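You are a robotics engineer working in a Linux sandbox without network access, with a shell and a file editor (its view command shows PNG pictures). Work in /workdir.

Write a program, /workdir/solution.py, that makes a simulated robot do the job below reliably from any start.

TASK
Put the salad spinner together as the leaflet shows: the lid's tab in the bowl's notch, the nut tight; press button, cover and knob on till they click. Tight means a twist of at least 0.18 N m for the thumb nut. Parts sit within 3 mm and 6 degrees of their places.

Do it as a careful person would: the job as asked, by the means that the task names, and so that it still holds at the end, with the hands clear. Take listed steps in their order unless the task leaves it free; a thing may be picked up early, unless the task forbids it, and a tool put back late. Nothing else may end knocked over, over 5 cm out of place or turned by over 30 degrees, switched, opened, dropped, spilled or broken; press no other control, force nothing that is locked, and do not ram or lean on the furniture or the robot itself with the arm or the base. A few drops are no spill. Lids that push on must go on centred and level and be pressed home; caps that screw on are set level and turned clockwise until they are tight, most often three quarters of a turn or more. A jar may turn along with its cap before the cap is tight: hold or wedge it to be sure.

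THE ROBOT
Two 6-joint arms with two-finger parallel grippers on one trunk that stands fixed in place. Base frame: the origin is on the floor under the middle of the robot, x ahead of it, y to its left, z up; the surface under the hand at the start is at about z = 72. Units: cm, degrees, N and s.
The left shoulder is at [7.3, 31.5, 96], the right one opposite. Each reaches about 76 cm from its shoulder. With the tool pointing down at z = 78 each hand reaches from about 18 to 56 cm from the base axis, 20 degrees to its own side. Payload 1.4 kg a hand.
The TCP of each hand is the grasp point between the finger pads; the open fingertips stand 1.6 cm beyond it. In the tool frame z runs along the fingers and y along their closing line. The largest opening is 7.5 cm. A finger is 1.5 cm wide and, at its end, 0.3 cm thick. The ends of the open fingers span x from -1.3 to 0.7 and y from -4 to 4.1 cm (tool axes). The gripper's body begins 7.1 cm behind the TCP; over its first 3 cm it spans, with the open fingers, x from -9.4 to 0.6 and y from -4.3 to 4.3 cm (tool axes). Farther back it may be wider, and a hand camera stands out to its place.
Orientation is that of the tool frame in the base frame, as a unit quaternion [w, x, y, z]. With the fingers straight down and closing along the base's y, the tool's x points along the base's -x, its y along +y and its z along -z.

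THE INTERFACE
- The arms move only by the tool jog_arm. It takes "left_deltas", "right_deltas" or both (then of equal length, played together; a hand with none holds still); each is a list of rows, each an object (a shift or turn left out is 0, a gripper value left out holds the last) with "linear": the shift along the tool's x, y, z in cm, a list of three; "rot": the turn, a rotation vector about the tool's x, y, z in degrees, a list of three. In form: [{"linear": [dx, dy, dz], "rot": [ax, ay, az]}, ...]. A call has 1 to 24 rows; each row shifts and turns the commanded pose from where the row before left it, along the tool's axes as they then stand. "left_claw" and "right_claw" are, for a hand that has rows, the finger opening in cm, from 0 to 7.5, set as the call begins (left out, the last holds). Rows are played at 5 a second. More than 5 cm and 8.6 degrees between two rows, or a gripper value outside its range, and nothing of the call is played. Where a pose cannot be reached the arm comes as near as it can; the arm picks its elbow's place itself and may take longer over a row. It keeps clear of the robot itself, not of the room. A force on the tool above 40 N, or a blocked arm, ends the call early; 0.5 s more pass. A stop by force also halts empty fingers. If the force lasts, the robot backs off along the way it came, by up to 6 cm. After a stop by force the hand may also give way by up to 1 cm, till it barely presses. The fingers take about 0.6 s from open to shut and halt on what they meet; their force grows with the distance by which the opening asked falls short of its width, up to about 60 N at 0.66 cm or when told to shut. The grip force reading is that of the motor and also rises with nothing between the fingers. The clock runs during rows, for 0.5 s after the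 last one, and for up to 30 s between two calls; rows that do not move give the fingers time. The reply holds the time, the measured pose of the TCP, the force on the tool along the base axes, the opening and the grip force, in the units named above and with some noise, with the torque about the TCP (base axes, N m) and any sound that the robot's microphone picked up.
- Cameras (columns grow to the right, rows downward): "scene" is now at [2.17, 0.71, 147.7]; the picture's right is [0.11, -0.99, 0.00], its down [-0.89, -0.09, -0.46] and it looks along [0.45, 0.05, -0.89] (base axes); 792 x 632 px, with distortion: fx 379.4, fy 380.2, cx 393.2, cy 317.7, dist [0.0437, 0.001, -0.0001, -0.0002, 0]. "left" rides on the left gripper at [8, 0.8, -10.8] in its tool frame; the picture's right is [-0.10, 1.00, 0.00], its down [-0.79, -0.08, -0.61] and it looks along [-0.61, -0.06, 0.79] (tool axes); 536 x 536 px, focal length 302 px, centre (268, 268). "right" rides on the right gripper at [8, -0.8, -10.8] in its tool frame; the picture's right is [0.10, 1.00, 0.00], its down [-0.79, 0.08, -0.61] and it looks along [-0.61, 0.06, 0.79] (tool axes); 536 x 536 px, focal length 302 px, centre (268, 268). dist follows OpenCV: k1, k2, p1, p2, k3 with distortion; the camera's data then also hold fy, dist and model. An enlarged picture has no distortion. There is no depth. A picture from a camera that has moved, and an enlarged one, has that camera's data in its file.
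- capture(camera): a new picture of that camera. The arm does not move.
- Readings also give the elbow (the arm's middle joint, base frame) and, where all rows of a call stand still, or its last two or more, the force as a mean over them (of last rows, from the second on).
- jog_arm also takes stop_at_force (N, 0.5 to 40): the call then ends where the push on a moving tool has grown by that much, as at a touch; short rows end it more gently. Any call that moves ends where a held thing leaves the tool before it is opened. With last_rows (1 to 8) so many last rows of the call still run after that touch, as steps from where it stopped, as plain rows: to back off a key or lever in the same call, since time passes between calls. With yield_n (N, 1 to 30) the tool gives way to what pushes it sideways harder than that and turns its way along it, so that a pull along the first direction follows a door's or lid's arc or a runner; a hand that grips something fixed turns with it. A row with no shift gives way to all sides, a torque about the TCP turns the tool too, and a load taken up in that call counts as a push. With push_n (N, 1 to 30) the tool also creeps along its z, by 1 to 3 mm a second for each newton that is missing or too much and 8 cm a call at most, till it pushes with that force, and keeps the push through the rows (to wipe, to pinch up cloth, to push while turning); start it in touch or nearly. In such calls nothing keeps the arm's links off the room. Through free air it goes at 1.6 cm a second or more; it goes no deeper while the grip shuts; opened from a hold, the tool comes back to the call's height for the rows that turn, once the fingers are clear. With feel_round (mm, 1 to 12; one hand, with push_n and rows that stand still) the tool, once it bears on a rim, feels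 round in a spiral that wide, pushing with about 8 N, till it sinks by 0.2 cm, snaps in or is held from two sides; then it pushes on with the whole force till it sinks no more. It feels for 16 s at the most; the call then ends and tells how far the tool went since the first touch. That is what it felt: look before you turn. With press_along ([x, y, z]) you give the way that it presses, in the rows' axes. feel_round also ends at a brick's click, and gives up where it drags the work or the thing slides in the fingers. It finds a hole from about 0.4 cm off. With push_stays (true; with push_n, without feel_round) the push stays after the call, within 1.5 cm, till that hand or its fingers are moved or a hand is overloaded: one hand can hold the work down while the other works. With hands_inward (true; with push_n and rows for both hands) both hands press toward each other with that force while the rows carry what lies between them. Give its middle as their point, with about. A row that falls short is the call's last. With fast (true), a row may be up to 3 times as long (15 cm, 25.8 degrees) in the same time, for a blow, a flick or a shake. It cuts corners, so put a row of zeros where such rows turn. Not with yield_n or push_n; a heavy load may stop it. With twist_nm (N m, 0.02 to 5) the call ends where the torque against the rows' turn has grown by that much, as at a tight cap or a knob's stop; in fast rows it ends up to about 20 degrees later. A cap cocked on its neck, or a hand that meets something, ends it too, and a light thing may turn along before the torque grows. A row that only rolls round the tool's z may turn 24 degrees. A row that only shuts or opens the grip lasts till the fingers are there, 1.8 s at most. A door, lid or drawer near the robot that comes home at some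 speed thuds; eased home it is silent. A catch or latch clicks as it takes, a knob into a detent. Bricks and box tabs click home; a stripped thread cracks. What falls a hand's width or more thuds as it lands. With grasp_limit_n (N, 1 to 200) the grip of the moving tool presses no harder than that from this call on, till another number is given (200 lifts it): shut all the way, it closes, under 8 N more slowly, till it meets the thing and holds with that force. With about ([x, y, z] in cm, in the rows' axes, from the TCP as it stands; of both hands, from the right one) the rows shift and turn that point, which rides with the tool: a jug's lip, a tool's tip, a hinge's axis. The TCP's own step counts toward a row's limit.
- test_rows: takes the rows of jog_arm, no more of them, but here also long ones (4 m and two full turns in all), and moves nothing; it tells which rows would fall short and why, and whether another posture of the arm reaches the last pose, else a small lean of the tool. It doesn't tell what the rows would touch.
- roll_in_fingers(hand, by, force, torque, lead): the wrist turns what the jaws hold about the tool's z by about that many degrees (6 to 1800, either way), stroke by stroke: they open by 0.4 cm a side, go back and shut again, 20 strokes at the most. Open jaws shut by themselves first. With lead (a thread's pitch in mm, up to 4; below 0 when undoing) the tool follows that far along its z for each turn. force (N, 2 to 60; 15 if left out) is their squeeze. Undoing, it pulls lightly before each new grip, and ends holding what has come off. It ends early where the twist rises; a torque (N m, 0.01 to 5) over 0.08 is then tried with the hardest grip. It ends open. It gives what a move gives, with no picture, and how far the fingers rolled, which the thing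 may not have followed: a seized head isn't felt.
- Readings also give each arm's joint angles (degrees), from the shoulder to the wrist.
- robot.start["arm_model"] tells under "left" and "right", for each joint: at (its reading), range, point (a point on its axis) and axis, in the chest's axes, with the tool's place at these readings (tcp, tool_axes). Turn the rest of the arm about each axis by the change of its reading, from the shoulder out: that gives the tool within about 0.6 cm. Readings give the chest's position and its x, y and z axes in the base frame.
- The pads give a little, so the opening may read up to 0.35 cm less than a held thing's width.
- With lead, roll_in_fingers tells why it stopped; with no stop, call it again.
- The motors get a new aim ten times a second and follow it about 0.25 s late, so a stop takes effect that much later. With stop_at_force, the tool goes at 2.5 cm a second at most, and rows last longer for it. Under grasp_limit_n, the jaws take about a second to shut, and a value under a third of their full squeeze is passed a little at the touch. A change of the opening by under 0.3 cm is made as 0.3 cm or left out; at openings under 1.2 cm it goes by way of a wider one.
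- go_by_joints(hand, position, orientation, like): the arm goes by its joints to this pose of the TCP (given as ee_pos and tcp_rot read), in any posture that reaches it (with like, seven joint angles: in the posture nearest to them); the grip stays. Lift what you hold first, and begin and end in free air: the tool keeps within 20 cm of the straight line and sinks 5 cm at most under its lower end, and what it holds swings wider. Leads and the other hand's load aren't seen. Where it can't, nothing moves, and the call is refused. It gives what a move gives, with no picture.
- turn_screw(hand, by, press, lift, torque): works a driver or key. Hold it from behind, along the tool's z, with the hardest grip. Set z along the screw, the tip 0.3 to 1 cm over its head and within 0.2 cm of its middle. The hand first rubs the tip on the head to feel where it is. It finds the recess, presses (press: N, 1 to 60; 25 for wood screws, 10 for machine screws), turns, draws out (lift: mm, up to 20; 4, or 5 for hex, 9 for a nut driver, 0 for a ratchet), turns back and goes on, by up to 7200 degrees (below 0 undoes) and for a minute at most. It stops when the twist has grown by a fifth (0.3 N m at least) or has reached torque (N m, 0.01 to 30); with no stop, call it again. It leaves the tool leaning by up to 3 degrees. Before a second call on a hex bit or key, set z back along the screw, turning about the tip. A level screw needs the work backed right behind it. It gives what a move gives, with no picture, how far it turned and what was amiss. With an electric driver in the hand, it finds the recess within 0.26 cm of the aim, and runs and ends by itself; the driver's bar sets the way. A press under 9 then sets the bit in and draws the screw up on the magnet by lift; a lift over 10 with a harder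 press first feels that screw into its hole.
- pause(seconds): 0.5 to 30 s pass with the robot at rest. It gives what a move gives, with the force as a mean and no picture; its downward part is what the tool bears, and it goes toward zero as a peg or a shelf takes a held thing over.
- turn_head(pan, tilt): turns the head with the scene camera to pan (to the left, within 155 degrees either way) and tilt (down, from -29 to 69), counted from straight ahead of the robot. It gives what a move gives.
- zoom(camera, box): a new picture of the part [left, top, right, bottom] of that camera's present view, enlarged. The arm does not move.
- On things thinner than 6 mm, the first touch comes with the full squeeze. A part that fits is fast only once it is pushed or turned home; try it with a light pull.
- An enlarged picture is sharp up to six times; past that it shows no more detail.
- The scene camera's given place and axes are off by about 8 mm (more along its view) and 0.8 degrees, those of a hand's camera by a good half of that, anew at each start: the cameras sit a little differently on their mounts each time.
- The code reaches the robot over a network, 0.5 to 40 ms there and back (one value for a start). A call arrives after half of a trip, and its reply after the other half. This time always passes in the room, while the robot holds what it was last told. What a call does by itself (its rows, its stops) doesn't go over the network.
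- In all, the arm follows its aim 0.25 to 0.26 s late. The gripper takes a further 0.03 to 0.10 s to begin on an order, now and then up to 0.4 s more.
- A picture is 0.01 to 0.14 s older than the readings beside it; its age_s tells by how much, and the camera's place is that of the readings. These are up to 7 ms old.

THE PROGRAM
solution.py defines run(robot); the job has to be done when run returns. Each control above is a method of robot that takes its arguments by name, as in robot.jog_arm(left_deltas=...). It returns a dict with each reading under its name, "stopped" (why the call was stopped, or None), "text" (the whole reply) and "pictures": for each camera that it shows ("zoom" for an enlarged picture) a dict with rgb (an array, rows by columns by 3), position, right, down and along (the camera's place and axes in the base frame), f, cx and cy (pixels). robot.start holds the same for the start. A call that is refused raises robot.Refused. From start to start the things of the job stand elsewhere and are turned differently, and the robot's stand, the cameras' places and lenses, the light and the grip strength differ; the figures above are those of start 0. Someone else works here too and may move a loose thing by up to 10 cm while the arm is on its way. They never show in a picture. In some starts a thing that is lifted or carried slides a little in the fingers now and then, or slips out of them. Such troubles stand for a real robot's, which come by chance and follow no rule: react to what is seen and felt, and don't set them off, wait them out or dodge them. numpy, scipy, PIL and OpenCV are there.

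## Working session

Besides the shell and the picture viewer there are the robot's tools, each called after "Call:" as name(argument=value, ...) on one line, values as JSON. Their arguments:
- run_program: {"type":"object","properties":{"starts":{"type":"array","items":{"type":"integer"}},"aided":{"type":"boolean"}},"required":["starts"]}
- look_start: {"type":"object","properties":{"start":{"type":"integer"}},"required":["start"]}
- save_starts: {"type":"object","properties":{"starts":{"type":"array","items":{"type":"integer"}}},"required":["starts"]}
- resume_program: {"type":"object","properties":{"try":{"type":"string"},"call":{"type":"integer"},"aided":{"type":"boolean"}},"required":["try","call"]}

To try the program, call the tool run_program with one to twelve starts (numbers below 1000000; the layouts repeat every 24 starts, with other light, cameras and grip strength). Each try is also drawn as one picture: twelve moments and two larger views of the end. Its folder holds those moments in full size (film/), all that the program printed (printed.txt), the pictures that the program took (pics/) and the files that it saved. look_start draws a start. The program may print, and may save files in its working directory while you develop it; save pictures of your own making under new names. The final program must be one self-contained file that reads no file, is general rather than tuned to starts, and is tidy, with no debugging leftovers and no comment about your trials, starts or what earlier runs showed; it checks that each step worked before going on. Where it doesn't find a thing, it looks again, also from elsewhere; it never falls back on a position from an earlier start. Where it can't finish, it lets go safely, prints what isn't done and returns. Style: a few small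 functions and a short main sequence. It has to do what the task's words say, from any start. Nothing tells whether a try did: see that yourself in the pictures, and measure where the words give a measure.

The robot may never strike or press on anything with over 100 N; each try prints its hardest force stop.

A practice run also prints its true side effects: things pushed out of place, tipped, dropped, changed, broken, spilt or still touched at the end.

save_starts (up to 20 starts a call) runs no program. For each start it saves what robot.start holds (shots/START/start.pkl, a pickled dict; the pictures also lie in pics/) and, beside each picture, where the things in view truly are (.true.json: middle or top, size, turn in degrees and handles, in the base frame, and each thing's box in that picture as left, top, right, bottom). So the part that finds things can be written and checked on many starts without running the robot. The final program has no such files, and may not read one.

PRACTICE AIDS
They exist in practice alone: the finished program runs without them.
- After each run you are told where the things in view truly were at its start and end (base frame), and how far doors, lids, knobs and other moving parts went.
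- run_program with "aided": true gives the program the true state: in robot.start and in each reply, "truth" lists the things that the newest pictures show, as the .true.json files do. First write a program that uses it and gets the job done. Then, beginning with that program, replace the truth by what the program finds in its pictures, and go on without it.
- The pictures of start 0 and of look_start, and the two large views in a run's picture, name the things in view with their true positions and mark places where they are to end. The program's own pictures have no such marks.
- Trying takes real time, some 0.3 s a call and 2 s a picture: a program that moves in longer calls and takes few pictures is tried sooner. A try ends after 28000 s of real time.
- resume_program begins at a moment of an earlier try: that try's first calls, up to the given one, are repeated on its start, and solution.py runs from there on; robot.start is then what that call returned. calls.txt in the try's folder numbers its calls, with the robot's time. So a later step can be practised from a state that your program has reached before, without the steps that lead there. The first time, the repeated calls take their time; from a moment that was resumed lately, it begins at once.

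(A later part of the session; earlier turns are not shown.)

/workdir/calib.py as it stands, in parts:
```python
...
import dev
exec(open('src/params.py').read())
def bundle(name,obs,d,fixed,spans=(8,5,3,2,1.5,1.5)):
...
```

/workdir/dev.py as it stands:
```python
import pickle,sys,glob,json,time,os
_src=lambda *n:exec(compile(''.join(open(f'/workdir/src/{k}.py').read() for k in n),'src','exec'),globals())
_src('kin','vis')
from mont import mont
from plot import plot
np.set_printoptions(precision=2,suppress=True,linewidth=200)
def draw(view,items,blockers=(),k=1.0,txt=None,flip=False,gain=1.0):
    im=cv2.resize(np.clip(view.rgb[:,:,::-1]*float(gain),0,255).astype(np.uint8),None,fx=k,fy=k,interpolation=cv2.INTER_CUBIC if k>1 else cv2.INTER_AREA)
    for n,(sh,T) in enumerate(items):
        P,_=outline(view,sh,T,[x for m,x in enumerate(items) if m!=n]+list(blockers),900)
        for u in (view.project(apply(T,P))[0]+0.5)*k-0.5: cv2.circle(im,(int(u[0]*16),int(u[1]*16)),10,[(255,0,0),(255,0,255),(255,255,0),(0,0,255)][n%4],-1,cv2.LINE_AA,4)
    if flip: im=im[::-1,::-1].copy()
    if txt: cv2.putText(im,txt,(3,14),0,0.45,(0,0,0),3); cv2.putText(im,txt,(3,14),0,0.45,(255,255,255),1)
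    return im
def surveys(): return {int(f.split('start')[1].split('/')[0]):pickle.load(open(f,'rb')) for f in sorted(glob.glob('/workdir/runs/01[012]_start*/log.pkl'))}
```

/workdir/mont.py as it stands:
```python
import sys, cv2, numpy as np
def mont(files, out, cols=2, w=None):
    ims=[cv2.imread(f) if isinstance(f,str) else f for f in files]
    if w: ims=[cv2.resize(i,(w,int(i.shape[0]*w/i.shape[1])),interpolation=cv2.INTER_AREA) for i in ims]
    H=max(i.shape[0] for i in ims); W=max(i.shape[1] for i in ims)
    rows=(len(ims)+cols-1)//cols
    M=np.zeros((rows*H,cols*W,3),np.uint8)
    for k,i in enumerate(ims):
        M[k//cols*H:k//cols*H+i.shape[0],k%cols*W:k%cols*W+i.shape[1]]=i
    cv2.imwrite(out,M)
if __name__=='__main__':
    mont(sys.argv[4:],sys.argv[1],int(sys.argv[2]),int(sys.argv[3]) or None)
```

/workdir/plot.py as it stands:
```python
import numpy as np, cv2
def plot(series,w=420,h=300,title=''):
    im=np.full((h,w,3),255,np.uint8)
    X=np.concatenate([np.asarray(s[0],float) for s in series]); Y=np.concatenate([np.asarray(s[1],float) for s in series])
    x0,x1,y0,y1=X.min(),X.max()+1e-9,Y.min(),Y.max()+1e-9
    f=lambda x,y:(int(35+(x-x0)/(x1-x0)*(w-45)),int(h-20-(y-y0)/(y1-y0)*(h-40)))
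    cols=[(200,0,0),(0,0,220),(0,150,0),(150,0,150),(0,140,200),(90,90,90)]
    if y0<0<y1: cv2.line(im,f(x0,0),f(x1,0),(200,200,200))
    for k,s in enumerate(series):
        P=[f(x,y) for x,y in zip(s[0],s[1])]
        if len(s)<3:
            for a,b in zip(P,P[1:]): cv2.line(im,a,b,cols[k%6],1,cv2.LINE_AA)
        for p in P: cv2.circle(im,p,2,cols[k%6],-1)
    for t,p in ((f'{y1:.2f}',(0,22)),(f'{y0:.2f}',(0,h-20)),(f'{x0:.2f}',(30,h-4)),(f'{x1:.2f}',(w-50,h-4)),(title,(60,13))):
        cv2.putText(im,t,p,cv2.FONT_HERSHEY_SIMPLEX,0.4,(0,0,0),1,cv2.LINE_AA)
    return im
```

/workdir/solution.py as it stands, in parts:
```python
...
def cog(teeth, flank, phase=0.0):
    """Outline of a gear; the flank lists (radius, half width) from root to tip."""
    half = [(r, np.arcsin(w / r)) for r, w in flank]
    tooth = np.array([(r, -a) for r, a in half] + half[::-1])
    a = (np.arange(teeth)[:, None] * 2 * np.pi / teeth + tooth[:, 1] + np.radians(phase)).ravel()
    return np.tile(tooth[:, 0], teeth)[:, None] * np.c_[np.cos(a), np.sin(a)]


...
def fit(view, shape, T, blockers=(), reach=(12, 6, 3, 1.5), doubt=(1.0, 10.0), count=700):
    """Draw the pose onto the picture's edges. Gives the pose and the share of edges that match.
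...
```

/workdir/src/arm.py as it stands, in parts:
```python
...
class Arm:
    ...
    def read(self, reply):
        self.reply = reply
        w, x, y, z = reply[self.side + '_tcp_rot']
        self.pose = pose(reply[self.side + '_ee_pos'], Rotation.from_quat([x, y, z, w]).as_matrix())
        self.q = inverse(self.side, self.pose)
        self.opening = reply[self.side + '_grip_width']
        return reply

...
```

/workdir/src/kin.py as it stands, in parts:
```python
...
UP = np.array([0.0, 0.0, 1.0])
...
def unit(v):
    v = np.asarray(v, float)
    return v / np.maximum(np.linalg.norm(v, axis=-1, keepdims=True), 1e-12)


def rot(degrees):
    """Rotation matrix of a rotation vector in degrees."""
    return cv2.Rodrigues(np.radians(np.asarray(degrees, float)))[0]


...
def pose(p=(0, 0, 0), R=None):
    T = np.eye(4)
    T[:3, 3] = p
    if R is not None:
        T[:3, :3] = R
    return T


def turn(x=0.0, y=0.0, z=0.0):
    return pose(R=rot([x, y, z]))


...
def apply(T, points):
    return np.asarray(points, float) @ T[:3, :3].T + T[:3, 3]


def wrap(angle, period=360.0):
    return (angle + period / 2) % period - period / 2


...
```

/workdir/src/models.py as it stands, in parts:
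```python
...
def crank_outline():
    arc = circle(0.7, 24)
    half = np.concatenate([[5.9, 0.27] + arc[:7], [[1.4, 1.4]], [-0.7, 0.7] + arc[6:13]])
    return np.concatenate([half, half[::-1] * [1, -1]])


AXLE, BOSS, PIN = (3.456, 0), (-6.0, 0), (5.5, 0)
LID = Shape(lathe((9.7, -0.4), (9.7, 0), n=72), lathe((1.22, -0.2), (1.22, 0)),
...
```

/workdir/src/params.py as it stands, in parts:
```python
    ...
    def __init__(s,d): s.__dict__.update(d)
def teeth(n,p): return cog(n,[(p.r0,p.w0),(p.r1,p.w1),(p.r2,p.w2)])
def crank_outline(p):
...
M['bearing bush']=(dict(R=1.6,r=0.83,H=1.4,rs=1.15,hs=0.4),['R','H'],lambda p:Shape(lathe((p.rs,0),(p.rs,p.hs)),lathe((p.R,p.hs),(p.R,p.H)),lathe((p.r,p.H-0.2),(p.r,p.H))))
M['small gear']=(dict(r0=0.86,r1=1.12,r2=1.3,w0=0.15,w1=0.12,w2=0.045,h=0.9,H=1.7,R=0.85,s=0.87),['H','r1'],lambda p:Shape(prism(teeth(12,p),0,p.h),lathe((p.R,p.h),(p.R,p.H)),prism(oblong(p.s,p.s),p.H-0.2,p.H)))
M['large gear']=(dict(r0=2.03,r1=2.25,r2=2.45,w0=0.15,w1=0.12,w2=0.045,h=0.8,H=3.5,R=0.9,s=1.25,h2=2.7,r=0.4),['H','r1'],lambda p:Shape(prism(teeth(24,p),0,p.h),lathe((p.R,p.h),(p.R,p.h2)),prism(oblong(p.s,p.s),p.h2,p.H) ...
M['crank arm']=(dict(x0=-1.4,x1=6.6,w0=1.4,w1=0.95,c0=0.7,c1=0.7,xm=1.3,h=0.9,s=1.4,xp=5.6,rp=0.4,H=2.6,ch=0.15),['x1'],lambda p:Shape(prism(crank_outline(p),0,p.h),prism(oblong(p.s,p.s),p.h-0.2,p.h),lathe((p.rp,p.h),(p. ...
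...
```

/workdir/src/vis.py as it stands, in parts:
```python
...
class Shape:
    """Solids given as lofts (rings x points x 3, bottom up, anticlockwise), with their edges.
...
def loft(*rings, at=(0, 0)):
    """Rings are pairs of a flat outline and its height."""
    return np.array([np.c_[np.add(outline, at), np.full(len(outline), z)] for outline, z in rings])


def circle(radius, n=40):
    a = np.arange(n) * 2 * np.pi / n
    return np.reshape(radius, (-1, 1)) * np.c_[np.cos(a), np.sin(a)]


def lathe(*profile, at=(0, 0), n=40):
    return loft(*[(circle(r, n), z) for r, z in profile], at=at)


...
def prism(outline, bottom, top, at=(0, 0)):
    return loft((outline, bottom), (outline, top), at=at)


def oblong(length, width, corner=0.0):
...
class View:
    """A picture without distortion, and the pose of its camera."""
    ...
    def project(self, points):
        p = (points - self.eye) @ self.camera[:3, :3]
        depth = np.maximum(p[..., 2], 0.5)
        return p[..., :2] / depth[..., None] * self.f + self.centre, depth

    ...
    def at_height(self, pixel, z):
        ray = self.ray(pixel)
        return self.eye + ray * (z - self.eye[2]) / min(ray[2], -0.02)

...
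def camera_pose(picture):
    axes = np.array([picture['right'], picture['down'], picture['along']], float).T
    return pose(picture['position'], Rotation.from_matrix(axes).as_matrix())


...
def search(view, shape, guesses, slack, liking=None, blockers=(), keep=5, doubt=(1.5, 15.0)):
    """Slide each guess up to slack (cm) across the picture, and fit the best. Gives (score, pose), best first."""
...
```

View /workdir/v/a.png

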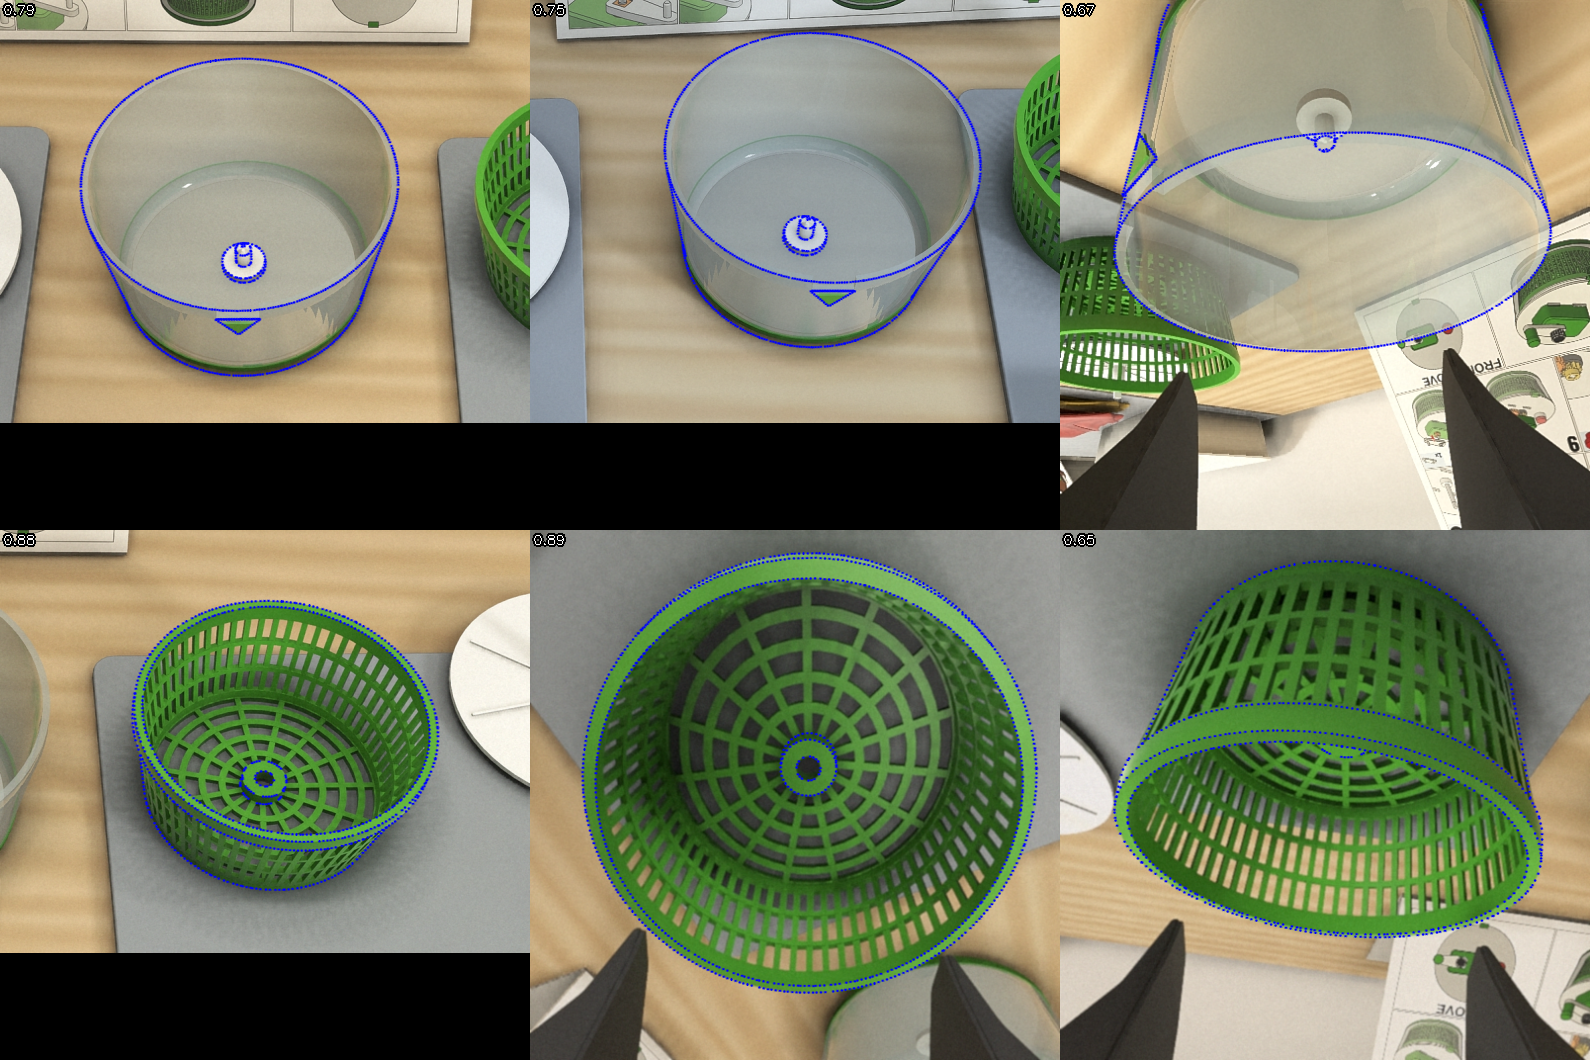

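```bash
cd /workdir && python - <<'EOF'
s=open('src/models.py').read()
i=s.index('AXLE, BOSS')
s=s[:i]+'''def plug(outline, z, at=(0, 0), depth=0.2):
    """The mouth of a hole at this height."""
    return prism(outline, *sorted((z - depth, z)), at=at)


AXLE, BOSS, PIN = (3.456, 0), (-6.0, 0), (5.5, 0)
SHAFT = [lathe((0.77, 0), (0.77, 2.45), (0.62, 2.6)), prism(oblong(0.79, 0.79), 2.6, 4.0)]
SHAPES = {
    'bowl': Shape(lathe((8.1, 0), (8.0, 0.42), (9.4, 9.82), (7.6, 1.8), (7.1, 0.9), (6.2, 0.45), (0.01, 0.4), n=72),
                  lathe((1.39, 0.55), (1.39, 1.03)), lathe((0.49, 1.03), (0.49, 2.3), (0.1, 2.7), n=24),
                  np.array([[[-1.25, y, 8.94], [0, y, 7.3], [1.25, y, 8.94]] for y in (-9.37, -9.4)])),
    'basket': Shape(lathe((7.06, 0), (8.25, 6.52), (8.45, 6.52), (8.45, 7.39), (7.99, 7.39), (7.99, 6.52), (6.7, 1.8),
                          (6.3, 0.9), (5.5, 0.3), (0.01, 0.1), n=72), lathe((1.3, 0.3), (1.3, 1.08)), plug(circle(0.56), 1.08)),
    'drive plate': Shape(lathe((8.45, -0.3), (8.45, 0), n=72), *SHAFT,
                         *[apply(turn(z=45 * k), prism(oblong(6.58, 0.16), 0, 0.13, at=(4.49, 0))) for k in range(8)]),
    'lid': Shape(lathe((9.7, -0.4), (9.7, 0), n=72), plug(circle(1.22), 0), lathe((0.9, 0), (0.9, 0.85), at=AXLE),
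                 lathe((0.38, 0.85), (0.38, 5.38), (0.29, 5.48), at=AXLE, n=24),
                 lathe((1.5, 0), (1.5, 1.4), at=BOSS), plug(circle(1.2), 1.4, BOSS),
                 *[prism(oblong(2.36, 0.2), 0, 0.32, at=(x, y)) for x in (-0.4, 4.23) for y in (-3.11, 3.11)],
                 prism(oblong(2.0, 1.15), -0.8, 0, at=(0, -9.5))),
    'bush': Shape(lathe((1.15, 0), (1.15, 0.6)), lathe((1.6, 0.6), (1.6, 1.4)), plug(circle(0.853), 1.4),
                  plug(circle(0.853), 0, depth=-0.2)),
    'small gear': Shape(prism(cog(12, [(0.88, 0.155), (1.12, 0.125), (1.323, 0.054)]), 0, 0.9), lathe((0.88, 0.9), (0.88, 1.7)),
                        plug(oblong(0.886, 0.886), 1.7), plug(oblong(0.886, 0.886), 0, depth=-0.2)),
    'large gear': Shape(prism(cog(24, [(1.997, 0.154), (2.25, 0.124), (2.443, 0.053)]), 0, 0.9), lathe((1.02, 0.9), (1.02, 2.6)),
                        prism(oblong(1.4, 1.4), 2.6, 3.5), plug(circle(0.443, 24), 3.5), plug(circle(0.443, 24), 0, depth=-0.2)),
    'button': Shape(lathe((0.85, 0), (1.0, 0.15), (1.0, 1.42)), lathe((1.4, 1.42), (1.4, 2.31), (0.7, 2.48), (0.01, 2.5))),
    'cover': Shape(loft((oblong(8.7, 5.8, 1.13), 0), (oblong(8.7, 5.8, 1.13), 2.9), (oblong(8.1, 5.2, 0.83), 3.2)),
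                   plug(circle(1.12), 3.2, (1.41, 0)), plug(oblong(8.2, 5.3, 0.88), 0, depth=-0.2)),
    'crank': Shape(prism(crank_outline(), 0, 0.9), plug(oblong(1.5, 1.5), 0.9), plug(oblong(1.5, 1.5), 0, depth=-0.2),
                   lathe((0.4, 0.9), (0.4, 2.48), (0.28, 2.6), at=PIN, n=24)),
    'nut': Shape(lathe((1.31, 0), (1.31, 1.2), (1.11, 1.5)), plug(circle(0.45, 24), 0, depth=-0.2)),
    'knob': Shape(lathe((1.09, 0), (1.09, 1.8), (1.245, 2.6), (1.095, 3.1), (0.57, 3.3)), plug(circle(0.55, 24), 0, depth=-0.2)),
}
'''
open('src/models.py','w').write(s)
s=open('dev.py').read()
s+='''
NAMES={'bowl':'spinner bowl','basket':'spinner basket','drive plate':'drive plate','lid':'spinner lid','bush':'bearing bush','small gear':'small gear','large gear':'large gear','button':'brake button','cover':'gear cover','crank':'crank arm','nut':'thumb nut','knob':'crank knob'}
ORI={'crank':(-2.6,0,-1.3),'lid':(0,0.2,-2.25),'drive plate':(0,0,-1.55)}
def true_poses(n,t):
    o=pose(ORI.get(n,(0,0,-t['size'][2]/2))); y=t.get('yaw',-90)
    if not t.get('tilt'): return [pose(t['centre'])@turn(z=y)@o]
    out=[]
    for a in range(0,360,15):
        R=turn(z=a)@turn(y=t['tilt']); b=np.arange(0,360,2.0)
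        e=[abs(wrap(np.degrees(np.arctan2(*(R@turn(z=k))[1::-1,0]))-y)) for k in b]
        out.append(pose(t['centre'])@R@turn(z=b[np.argmin(e)])@o)
    return out
'''
open('dev.py','w').write(s)
EOF
cat > an3.py <<'EOF'
from dev import *
import dev; dev._src('models'); from dev import *
S=surveys(); st={}; P={}
def sil(v,sh,T):
    m=np.zeros(v.rgb.shape[:2],np.uint8)
    for t in (v.project(apply(T,sh.triangles))[0]).round().astype(np.int32): cv2.fillConvexPoly(m,t,1)
    return m
for k,L in S.items():
    for n,N in NAMES.items():
        if N not in L['zooms'] or n=='bowl': continue
        v=View(L['zooms'][N]); sh=SHAPES[n]; s,T=search(v,sh,true_poses(n,L['truth'][N]),2.5)[0]; P[k,n]=(s,T)
        m=sil(v,sh,T); hsv=cv2.cvtColor(cv2.GaussianBlur(v.rgb,(0,0),1.5),cv2.COLOR_RGB2HSV).astype(float); hsv[...,2]/=np.median(hsv[...,2]); hsv[...,0]=(hsv[...,0]+20)%180-20
        if s>0.55: st.setdefault(n,[]).append(np.percentile(hsv[cv2.erode(m,np.ones((5,5)))>0],[15,50,85],axis=0))
        if n=='bush':
            x=hsv.reshape(-1,3)[m.ravel()==0]
            for nm,sel in (('wood',(x[:,1]>70)&(x[:,1]<150)&(x[:,0]>5)&(x[:,0]<30)&(x[:,2]>.7)),('board',(x[:,1]<60)&(x[:,2]>.6)&(x[:,2]<1.1))):
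                if sel.sum()>5000: st.setdefault(nm,[]).append(np.percentile(x[sel],[5,50,95],axis=0))
for n,a in st.items():
    a=np.array(a); print('%-12s'%n,len(a),'lo',a[:,0].min(0),'mid',a[:,1].min(0),a[:,1].max(0),'hi',a[:,2].max(0), 'scores',np.percentile([s for (k,m),(s,T) in P.items() if m==n] or [0],[0,20,50]))
pickle.dump(P,open('v/P.pkl','wb'))
EOF
time python an3.py
```

```text
drive plate  24 lo [-5.    5.    1.11] mid [0.  6.  1.2] [104.    34.     1.49] hi [105.    46.     1.51] scores [0.64 0.75 0.79]
lid          24 lo [0.   2.   1.14] mid [6.   4.   1.21] [104.    35.     1.48] hi [105.    40.     1.54] scores [0.64 0.82 0.85]
wood         24 lo [15.   71.    0.84] mid [15.   75.    0.98] [ 19.   107.     1.21] hi [ 20.   119.     1.31] scores [0. 0. 0.]
board        24 lo [-20.     0.     0.64] mid [-7.    2.    0.75] [111.    37.     1.02] hi [150.    52.     1.09] scores [0. 0. 0.]
cover        24 lo [ 37.   110.     0.43] mid [ 47.   121.     0.89] [ 55.   169.     1.15] hi [ 55.   171.     1.16] scores [0.85 0.91 0.94]
crank        24 lo [-5.    0.    0.52] mid [0.   1.   1.07] [103.    31.     1.61] hi [104.    63.     1.63] scores [0.77 0.85 0.89]
nut          24 lo [0.   0.   0.15] mid [6.   3.   0.27] [120.    46.     0.55] hi [140.    83.     0.56] scores [0.75 0.87 0.9 ]
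basket       23 lo [40.   79.    0.38] mid [ 46.   155.     0.61] [ 55.  171.    0.7] hi [ 62.   188.     1.08] scores [0.53 0.88 0.9 ]
bush         22 lo [-15.     0.     0.15] mid [0.   4.   0.25] [120.    44.     0.39] hi [130.   94.    0.4] scores [0.37 0.86 0.91]
small gear   22 lo [ 19.   173.55   0.46] mid [ 21.   190.     0.82] [ 24.   216.     1.57] hi [ 25.   228.     1.76] scores [0.17 0.74 0.77]
large gear   16 lo [ 11.   185.     0.75] mid [ 11.   194.     1.05] [ 13.  226.    1.5] hi [ 14.   235.     1.61] scores [0.15 0.43 0.75]
button       23 lo [  0.   154.     0.78] mid [  0.   187.     1.07] [  2.   210.     1.38] hi [  3.   217.     1.49] scores [0.22 0.92 0.95]
knob         22 lo [ 46.   119.     0.53] mid [ 47.   151.     0.74] [ 54.   172.     1.21] hi [ 56.   174.     1.34] scores [0.26 0.86 0.89]
real	0m47.031s
user	0m47.166s
sys	0m1.079s
```

```bash
cd /workdir && cat > an4.py <<'EOF'
from dev import *
import dev; dev._src('models'); from dev import *
S=surveys(); P=pickle.load(open('v/P.pkl','rb')); ims=[]
for (k,n),(s,T) in sorted(P.items(),key=lambda x:x[1][0])[:18]:
    v=View(S[k]['zooms'][NAMES[n]]); im=draw(v,[(SHAPES[n],T)],k=1.0); 
    if SHAPES[n].radius<6: im=cv2.resize(im[216:416,296:496],(260,260),interpolation=cv2.INTER_CUBIC)
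    else: im=cv2.resize(im[:,80:712],(260,260))
    cv2.putText(im,f"{k} {n} {s:.2f} t{S[k]['truth'][NAMES[n]]['tilt']}",(3,14),0,0.45,(0,0,0),1); ims.append(im)
mont(ims,'v/a.png',6)
EOF
python an4.py
```

```text
(no output)
```

View /workdir/v/a.png

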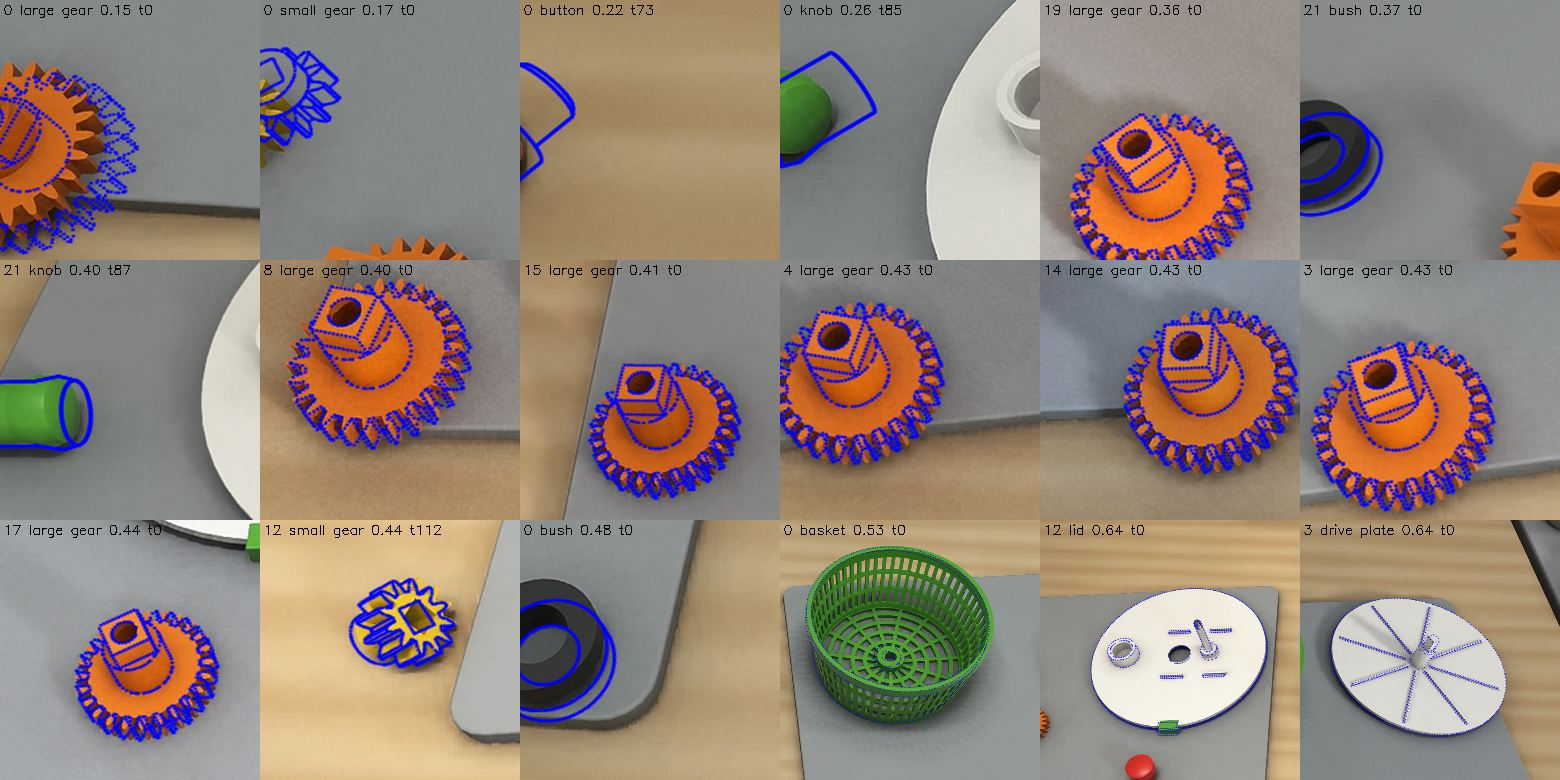

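```bash
cd /workdir && python - <<'EOF'
s=open('src/params.py').read()
s=s.replace("def teeth(n,p): return cog(n,[(p.r0,p.w0),(p.r1,p.w1),(p.r2,p.w2)])","def teeth(n,p): return cog(n,[(p.r0,p.w0),(p.r1,p.w1),(p.r2,p.w2)],p.ph*20)")
s=s.replace("h=0.9,H=1.7,R=0.85,s=0.87)","h=0.9,H=1.7,R=0.88,s=0.88,ph=0.0)")
s=s.replace("h=0.8,H=3.5,R=0.9,s=1.25,h2=2.7,r=0.4)","h=0.9,H=3.5,R=1.0,s=1.4,h2=2.6,r=0.44,ph=0.375)")
open('src/params.py','w').write(s)
EOF
cp v/calib.pkl v/calib_all.pkl; python calib.py 'small gear' 'large gear'; sed -i 's/(2.443, 0.053)\])/(2.443, 0.053)], 7.5)/' src/models.py
```

```text
small gear r0=0.880 r2=1.323 w0=0.155 w1=0.125 w2=0.054 h=0.899 R=0.881 s=0.886 ph=0.001 | fixed {'H': 1.7, 'r1': 1.12} scores [0.88 0.85 0.79 0.87 0.84 0.86]
large gear r0=1.998 r2=2.443 w0=0.155 w1=0.124 w2=0.053 h=0.888 R=1.023 s=1.397 h2=2.627 r=0.443 ph=0.382 | fixed {'H': 3.5, 'r1': 2.25} scores [0.87 0.87 0.84 0.83 0.83 0.85 0.83]
```

```bash
cd /workdir
cat > src/parts.py <<'EOF'


TABLE, BOARD = 72.0, 72.8
# Windows of hue, saturation and brightness (as a multiple of the picture's median).
COLOURS = {'white': ((-99, 199), (-1, 55), (1.12, 9)), 'black': ((-99, 199), (-1, 100), (0, 0.58)),
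           'green': ((35, 68), (100, 999), (0.3, 9)), 'yellow': ((17.5, 30), (165, 999), (0.4, 9)),
           'orange': ((7, 16.5), (172, 999), (0.5, 9)), 'red': ((-8, 6), (140, 999), (0.4, 9))}


class Part:
    """What is known of a part.

    blob: radius and height of its patch of colour; period: the turn that leaves its look unchanged (0 if round);
    tilts: how it may lie on the table."""

    def __init__(self, name, colour, blob, period, tilts):
        self.name, self.shape, self.colour, self.blob = name, SHAPES[name], colour, blob
        self.period, self.tilts = period, tilts
        self.big = self.shape.radius > 6
        self.pose = None

    def attitudes(self):
        """The ways it may be turned as it lies about."""
        step = {'small gear': 10, 'large gear': 5}.get(self.name, 15)
        spins = np.arange(0, 3 * step if 'gear' in self.name else self.period or 1, step)
        return [turn(z=a) @ turn(y=tilt) @ turn(z=spin - a * (tilt < 45)) for tilt in self.tilts
                for a in np.arange(0, 360, 360 if tilt % 180 == 0 else 60 if tilt < 25 else 30)
                for spin in (spins if tilt < 45 or tilt == 180 or self.period < 360 else [0, 90, 180, 270])]


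def make_parts():
    parts = [Part('bowl', 'white', (1.4, 1.2), 360, [0]),
             Part('basket', 'green', (9.0, 4.0), 0, [0]),
             Part('drive plate', 'white', (8.4, 1.7), 90, [0]),
             Part('lid', 'white', (9.7, 1.8), 360, [0]),
             Part('bush', 'black', (1.7, 1.2), 0, [0, 20, 40, 90, 180]),
             Part('small gear', 'yellow', (1.3, 1.2), 90, [0, 20, 38, 70, 112, 180]),
             Part('large gear', 'orange', (2.5, 1.5), 90, [0, 17, 120]),
             Part('button', 'red', (1.6, 1.6), 0, [0, 30, 73, 100, 180]),
             Part('cover', 'green', (4.2, 2.5), 360, [0, 90, 180]),
             Part('crank', 'white', (2.2, 1.2), 360, [0, 18, 90, 180]),
             Part('nut', 'black', (1.5, 1.2), 0, [0, 18, 35, 90, 180]),
             Part('knob', 'green', (1.6, 1.7), 0, [0, 60, 86, 110])]
    return {part.name: part for part in parts}
EOF
cat > src/survey.py <<'EOF'


# ---------------------------------------------------------------- finding the parts

def likeness(view, colour):
    """Which pixels of the view have this colour."""
    hsv = cv2.cvtColor(view.smooth / 255, cv2.COLOR_RGB2HSV) * [0.5, 255, 1]
    hsv[..., 0] = (hsv[..., 0] + 20) % 180 - 20
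    hsv[..., 2] /= np.median(hsv[..., 2])
    low, high = np.transpose(COLOURS[colour])
    return ((hsv > low) & (hsv < high)).all(2)


def silhouette(view, shape, T):
    mask = np.zeros(view.rgb.shape[:2], np.uint8)
    for corners in np.clip(view.project(apply(T, shape.triangles))[0], -3000, 3000).round().astype(np.int32):
        cv2.fillConvexPoly(mask, corners, 1)
    return mask


def blobs(view, part, known):
    """Places on the table with a patch of the part's colour and size, likeliest first."""
    mask = likeness(view, part.colour).astype(np.float32)
    for other in known:
        if other.colour == part.colour and other.name != 'bowl':
            mask *= 1 - cv2.dilate(silhouette(view, other.shape, other.pose), np.ones((5, 5)))
    radius, height = part.blob
    x, y = np.mgrid[22:82:0.3, -72:72:0.3]
    grid = np.dstack([x, y, np.full_like(x, TABLE + height)])
    uv = view.project(grid)[0].astype(np.float32)
    plan = cv2.remap(mask, uv[..., 0], uv[..., 1], cv2.INTER_LINEAR)
    response = cv2.GaussianBlur(plan, (0, 0), radius / 0.3 * 0.5) - cv2.GaussianBlur(plan, (0, 0), radius / 0.3)
    window = np.ones((int(radius * 5) | 1,) * 2)
    peaks = (response >= cv2.dilate(response, window)) & (response > 0.1)
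    return grid[peaks][np.argsort(-response[peaks])]


def resting(part, attitude, x, y, floor):
    """The part's pose, so turned, with its middle over (x, y) and its lowest point on the floor."""
    points, middle = apply(attitude, part.shape.points), apply(attitude, part.shape.middle)
    return pose([x - middle[0], y - middle[1], floor - points[:, 2].min()]) @ attitude


def match(view, part, guesses, slack, doubt, blockers=()):
    """The best fit near any of the guesses, as (score, pose); edges and colour both count."""
    liking = likeness(view, part.colour)
    fits = search(view, part.shape, guesses, slack, None if part.big else liking, blockers, 3 if part.big else 8, doubt)
    if not fits:
        return 0.0, guesses[0]
    score, T = max(fits, key=lambda item: item[0] * overlap(view, part, item[1], liking, blockers))
    if part.name in TEETH:
        score, T = best_tooth(view, part, T, blockers)
    return score * overlap(view, part, T, liking, blockers), T


def overlap(view, part, T, liking, blockers):
    """How well the part's colour fills its silhouette and ends with it; 1 where colour tells nothing."""
    if part.big or part.colour == 'white':
        return 1.0
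    inside = silhouette(view, part.shape, T)
    width = int(0.25 * view.f / view.project(T[:3, 3])[1]) + 2
    around = cv2.dilate(inside, np.ones((2 * width + 1,) * 2)) > 0
    for body, place in blockers:
        around &= silhouette(view, body, place) == 0
    inside, liking = (inside > 0) & around, liking & around
    return min(1.0, 0.25 + (inside & liking).sum() / max(1, (inside | liking).sum()))


def best_tooth(view, part, T, blockers):
    """A gear fits alike at every tooth; its square tells which is right."""
    pitch = 360 / TEETH[part.name]
    fits = [fit(view, part.shape, T @ turn(z=a), blockers, (3, 1.8), (0.3, 5))[::-1] for a in np.arange(0, 90, pitch)]
    return max(fits, key=lambda item: item[0])


TEETH = {'small gear': 12, 'large gear': 24}


def locate(view, part, spot, floor=(TABLE + BOARD) / 2):
    """Fit the part, however it lies, to the patch of colour at the spot."""
    pixel, guesses = view.project(spot)[0], []
    for attitude in part.attitudes():
        level = apply(resting(part, attitude, 0, 0, floor), part.shape.middle)[2]
        centre = spot if part.big else view.at_height(pixel, level)
        guesses.append(resting(part, attitude, *centre[:2], floor))
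    return match(view, part, guesses, 4.0 if part.big else 2.0, (2.0, 10.0) if part.big else (0.3, 15.0))
EOF
cat > an5.py <<'EOF'
from dev import *
import dev; dev._src('models','parts','survey'); from dev import *
S=surveys(); ims=[]; res={}; tm={}
for k in map(int,sys.argv[1:]) if sys.argv[1:] else sorted(S):
    L=S[k]; parts=make_parts(); wide=View(L['table']); known=[]; line=''; C0=wide.camera; corr=np.eye(4)
    for n in ('bowl','basket','drive plate','lid','cover','crank','large gear','small gear','button','knob','bush','nut'):
        p=parts[n]; t0=time.time(); B=blobs(wide,p,known)
        if NAMES[n] not in L['zooms']: line+=f' {n}:nozoom'; continue
        z=L['zooms'][NAMES[n]]; v=View(z,corr@camera_pose(z)); t=L['truth'][NAMES[n]]; c=apply(corr,t['centre'])
        d=[np.linalg.norm((b-c)[:2]) for b in B]
        if not len(B) or min(d)>7: line+=f' {n}:NOBLOB'; continue
        i=int(np.argmin(d)); s,T=locate(v,p,B[i]); p.pose=T; known.append(p); tm.setdefault(n,[]).append(time.time()-t0)
        tilt=np.degrees(np.arccos(T[2,2])); et=tilt-t.get('tilt',0); ey=wrap(np.degrees(np.arctan2(T[1,0],T[0,0]))-t.get('yaw',-90),p.period) if p.period else 0
        res.setdefault(n,[]).append([s,i,len(B),abs(et),abs(ey),apply(T,p.shape.points)[:,2].min()])
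        if s<0.68 or abs(et)>6 or abs(ey)>6 or i>0: line+=f' | {n} s{s:.2f} i{i} et{et:.0f}/{t.get("tilt",0)} ey{ey:.0f}'
        if s<0.68 or abs(et)>6 or abs(ey)>6:
            u=v.project(apply(T,p.shape.middle))[0].astype(int); h=int(p.shape.radius*v.f/85*1.3); im=np.pad(draw(v,[(p.shape,T)]),((400,400),(400,400),(0,0)))[u[1]-h+400:u[1]+h+400,u[0]-h+400:u[0]+h+400]
            im=cv2.resize(im,(260,260),interpolation=cv2.INTER_CUBIC); cv2.putText(im,f"{k} {n} {s:.2f}",(3,14),0,0.45,(0,0,0),1); ims.append(im)
        if n=='lid':
            up=unit(np.median([q.pose[:3,2] for q in known],axis=0)); R=rot(np.degrees(np.cross(up,UP))); corr=pose(wide.eye,R)@pose(-wide.eye)
            corr=pose([0,0,TABLE-(corr@parts['bowl'].pose)[2,3]])@corr
            for q in known: q.pose=corr@q.pose
            wide=View(L['table'],corr@C0)
            line+=' feet '+str(np.array([q.pose[2,3] for q in known]))+' tilt '+str(np.array([np.degrees(np.arccos(q.pose[2,2])) for q in known]))+' xy'+str(parts['lid'].pose[:2,3]-true_poses('lid',t)[0][:2,3])
    print(k,line)
for n,r in res.items(): print('%-12s'%n,'min',np.min(r,0),'med',np.median(r,0),'max',np.max(r,0),'t %.1f'%np.mean(tm[n]))
if ims: mont(ims[:24],'v/a.png',6)
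EOF
time python an5.py
```

```text
0  | bowl s0.59 i0 et1/0 ey150 | basket s0.52 i0 et1/0 ey0 | drive plate s0.64 i0 et1/0 ey1 feet [72.   70.98 73.28 75.17] tilt [0.15 0.15 0.39 0.88] xy[-2.68  1.25] | crank s0.93 i0 et153/13 ey1 | bush s0.73 i1 et3/0 ey0
1  | bowl s0.74 i0 et0/0 ey-165 feet [72.   72.07 73.06 73.19] tilt [0.   0.02 0.01 0.02] xy[-0.68 -0.07] | knob s0.87 i1 et-0/87 ey0 | bush s0.95 i1 et0/0 ey0
2  | bowl s0.52 i65 et4/0 ey-59 | drive plate s0.78 i2 et0/0 ey0 | lid s0.85 i1 et1/0 ey1 feet [72.   73.63 74.55 74.72] tilt [4.49 0.04 0.05 0.04] xy[-0.85  0.62] | crank s0.67 i22 et177/0 ey0 | small gear s0.80 i1 et-0/23 ey1 | bush s0.88 i1 et0/31 ey0
3  | bowl s0.72 i1 et1/0 ey90 feet [72.   72.03 73.04 73.15] tilt [0.02 0.05 0.06 0.  ] xy[0.44 0.61] | crank s0.90 i2 et1/0 ey0 | bush s0.91 i1 et0/0 ey0
4  | bowl s0.75 i3 et1/0 ey105 feet [72.   72.02 73.01 73.14] tilt [0.04 0.02 0.04 0.04] xy[0.37 0.34] | bush s0.93 i1 et1/0 ey0 | nut s0.66 i0 et2/0 ey0
5  | bowl s0.65 i0 et1/0 ey105 feet [72.   73.65 74.59 74.72] tilt [1.53 0.   0.01 0.02] xy[-0.2  0.3] | crank s0.98 i0 et142/19 ey0 | bush s0.88 i1 et0/35 ey0
6  | bowl s0.74 i0 et1/0 ey-165 feet [72.   72.03 73.   73.14] tilt [0.05 0.03 0.02 0.02] xy[-0.84  0.86] | crank s0.88 i1 et1/0 ey-0 | nut s0.62 i0 et2/0 ey0
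7  | bowl s0.63 i59 et2/0 ey-135 feet [72.   73.68 74.64 74.78] tilt [1.49 0.02 0.02 0.04] xy[-0.95 -0.36] | crank s0.94 i0 et180/0 ey-0 | nut s0.89 i3 et-1/32 ey0
8  | bowl s0.69 i63 et1/0 ey60 | lid s0.86 i1 et1/0 ey-1 feet [72.   72.03 72.8  73.14] tilt [0.05 0.03 0.16 0.03] xy[0.13 0.04] | crank s0.88 i7 et1/0 ey-1 | bush s0.92 i1 et0/0 ey0
9  | bowl s0.73 i0 et0/0 ey-134 | drive plate s0.78 i0 et0/0 ey-44 | lid s0.63 i0 et1/0 ey-0 feet [72.   72.04 73.06 73.32] tilt [0.04 0.05 0.08 0.85] xy[0.04 0.87] | cover s0.67 i0 et4/0 ey2
10  | bowl s0.73 i21 et1/0 ey-76 | lid s0.82 i1 et1/0 ey-0 feet [72.   72.06 73.09 73.18] tilt [0.03 0.03 0.01 0.02] xy[0.26 0.38] | crank s0.86 i1 et177/0 ey0 | bush s0.80 i1 et-5/31 ey0
11  | bowl s0.60 i0 et2/0 ey149 feet [72.   73.24 74.14 74.42] tilt [1.37 0.04 0.03 0.09] xy[-0.18 -0.59] | cover s0.63 i0 et2/0 ey-1 | crank s0.90 i0 et179/0 ey-1 | knob s0.79 i0 et-8/87 ey0 | bush s0.92 i1 et0/0 ey0
12  | bowl s0.74 i0 et1/0 ey90 feet [72.   72.03 73.26 73.15] tilt [0.03 0.02 0.86 0.02] xy[1.06 0.12] | crank s0.11 i0 et7/0 ey10 | small gear s0.75 i0 et1/112 ey-29 | bush s0.92 i3 et-1/5 ey0
13  | bowl s0.62 i4 et2/0 ey58 | drive plate s0.77 i0 et1/0 ey45 feet [72.   72.23 73.15 73.33] tilt [1.62 0.02 0.   0.03] xy[-0.46  0.67] | crank s0.86 i1 et0/0 ey-0
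14  | bowl s0.59 i0 et1/0 ey134 | drive plate s0.67 i1 et2/0 ey-1 feet [72.   73.49 73.54 74.75] tilt [1.12 0.19 0.67 0.24] xy[-0.2  -0.17] | crank s0.88 i9 et0/0 ey-0 | bush s0.87 i1 et2/0 ey0
15  | bowl s0.77 i0 et1/0 ey-135 | drive plate s0.68 i0 et1/0 ey-45 | lid s0.65 i0 et0/0 ey-1 feet [72.   72.01 73.47 73.33] tilt [0.18 0.1  0.47 0.7 ] xy[0.34 0.22] | crank s0.89 i1 et1/0 ey1 | bush s0.79 i0 et-11/41 ey0
16  | bowl s0.62 i20 et0/0 ey60 | lid s0.66 i0 et1/0 ey-0 feet [72.   73.87 74.9  75.17] tilt [0.23 0.23 0.26 0.64] xy[-1.64 -0.  ] | crank s0.89 i2 et179/0 ey0 | bush s0.82 i1 et2/0 ey0
17  | bowl s0.63 i0 et2/0 ey-164 feet [72.   73.62 74.53 74.71] tilt [2.23 0.03 0.07 0.02] xy[-0.42 -0.5 ] | cover s0.55 i0 et1/8 ey0 | crank s0.95 i0 et180/0 ey0
18  | bowl s0.62 i0 et1/0 ey-0 feet [72.   73.76 74.73 74.85] tilt [0.46 0.02 0.02 0.03] xy[-0.71  0.08] | cover s0.65 i0 et2/0 ey-0 | crank s0.94 i3 et161/10 ey-0 | button s0.90 i1 et0/0 ey0
19  | bowl s0.71 i1 et1/0 ey150 feet [72.   72.02 73.   73.18] tilt [0.04 0.04 0.07 0.05] xy[-0.91  0.26] | bush s0.85 i1 et-3/24 ey0 | nut s0.75 i8 et0/29 ey0
20  | bowl s0.69 i3 et0/0 ey121 | drive plate s0.77 i1 et0/0 ey1 feet [72.   72.   73.06 73.07] tilt [0.06 0.08 0.02 0.01] xy[ 0.45 -0.18] | crank s0.88 i1 et1/13 ey1 | nut s0.78 i8 et-1/28 ey0
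21  | bowl s0.73 i0 et1/0 ey-149 | lid s0.63 i0 et1/0 ey0 feet [72.   72.04 73.12 73.39] tilt [0.04 0.05 0.02 0.87] xy[-0.58  1.74] | button s0.80 i0 et30/0 ey0 | bush s0.91 i1 et0/0 ey0
22  | bowl s0.77 i0 et1/0 ey-165 | drive plate s0.73 i0 et1/0 ey45 | lid s0.66 i0 et1/0 ey-2 feet [72.   72.03 73.14 73.87] tilt [0.17 0.15 0.75 0.15] xy[-0.77 -0.46]
23  | bowl s0.58 i0 et2/0 ey-105 feet [72.   72.25 73.27 73.41] tilt [1.65 0.02 0.05 0.02] xy[ 0.53 -0.29] | crank s0.85 i25 et0/0 ey-1 | knob s0.77 i0 et-16/87 ey0 | bush s0.78 i1 et-1/30 ey0
bowl         min [ 0.52  0.   43.    0.22  0.02 70.55] med [  0.69   0.    60.5    0.86 127.35  71.87] max [  0.77  65.   174.     4.43 165.19  73.74] t 0.3
basket       min [ 0.52  0.    2.    0.15  0.   71.44] med [ 0.9   0.    2.    0.56  0.   72.56] max [ 0.93  0.    2.    1.29  0.   73.75] t 0.1
drive plate  min [ 0.64  0.    3.    0.2   0.07 72.25] med [ 0.77  0.    5.5   0.6   0.35 73.2 ] max [ 0.86  2.    9.    1.58 44.93 74.49] t 0.2
lid          min [ 0.63  0.    2.    0.13  0.   71.79] med [ 0.84  0.    4.    0.58  0.35 73.2 ] max [ 0.88  1.    8.    1.2   1.75 76.07] t 0.3
cover        min [ 0.55  0.    2.    0.09  0.04 70.83] med [ 0.74  0.    2.5   1.41  0.51 72.16] max [ 0.95  0.    4.    4.37  2.49 72.81] t 0.5
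crank        min [ 0.11  0.    6.    0.13  0.02 71.79] med [ 0.89  0.5  16.5   0.73  0.32 72.36] max [  0.98  25.    54.   179.91  10.16  73.53] t 0.6
large gear   min [ 0.69  0.    1.    0.06  0.04 72.06] med [ 0.79  0.    1.    0.29  0.38 72.71] max [ 0.82  0.    1.    0.98  2.78 73.51] t 0.6
small gear   min [ 0.71  0.    1.    0.02  0.02 72.18] med [ 0.77  0.    5.    0.21  0.38 72.48] max [ 0.8   1.    7.    1.29 29.34 73.07] t 0.6
button       min [ 0.69  0.    1.    0.03  0.   72.15] med [ 0.93  0.    3.5   0.19  0.   72.26] max [ 0.96  1.   16.   29.76  0.   72.52] t 0.4
knob         min [ 0.69  0.    2.    0.01  0.   72.26] med [ 0.86  0.    4.    0.36  0.   72.42] max [ 0.91  1.    7.   15.74  0.   72.72] t 0.4
bush         min [ 0.73  0.   28.    0.22  0.   71.86] med [ 0.88  1.   43.5   0.97  0.   72.4 ] max [ 0.96  3.   54.   10.52  0.   72.81] t 0.4
nut          min [ 0.62  0.   39.    0.03  0.   71.81] med [ 0.79  0.   52.5   1.08  0.   72.3 ] max [ 0.94  8.   63.    2.97  0.   72.74] t 0.4
real	1m58.969s
user	1m57.030s
sys	0m2.509s
```

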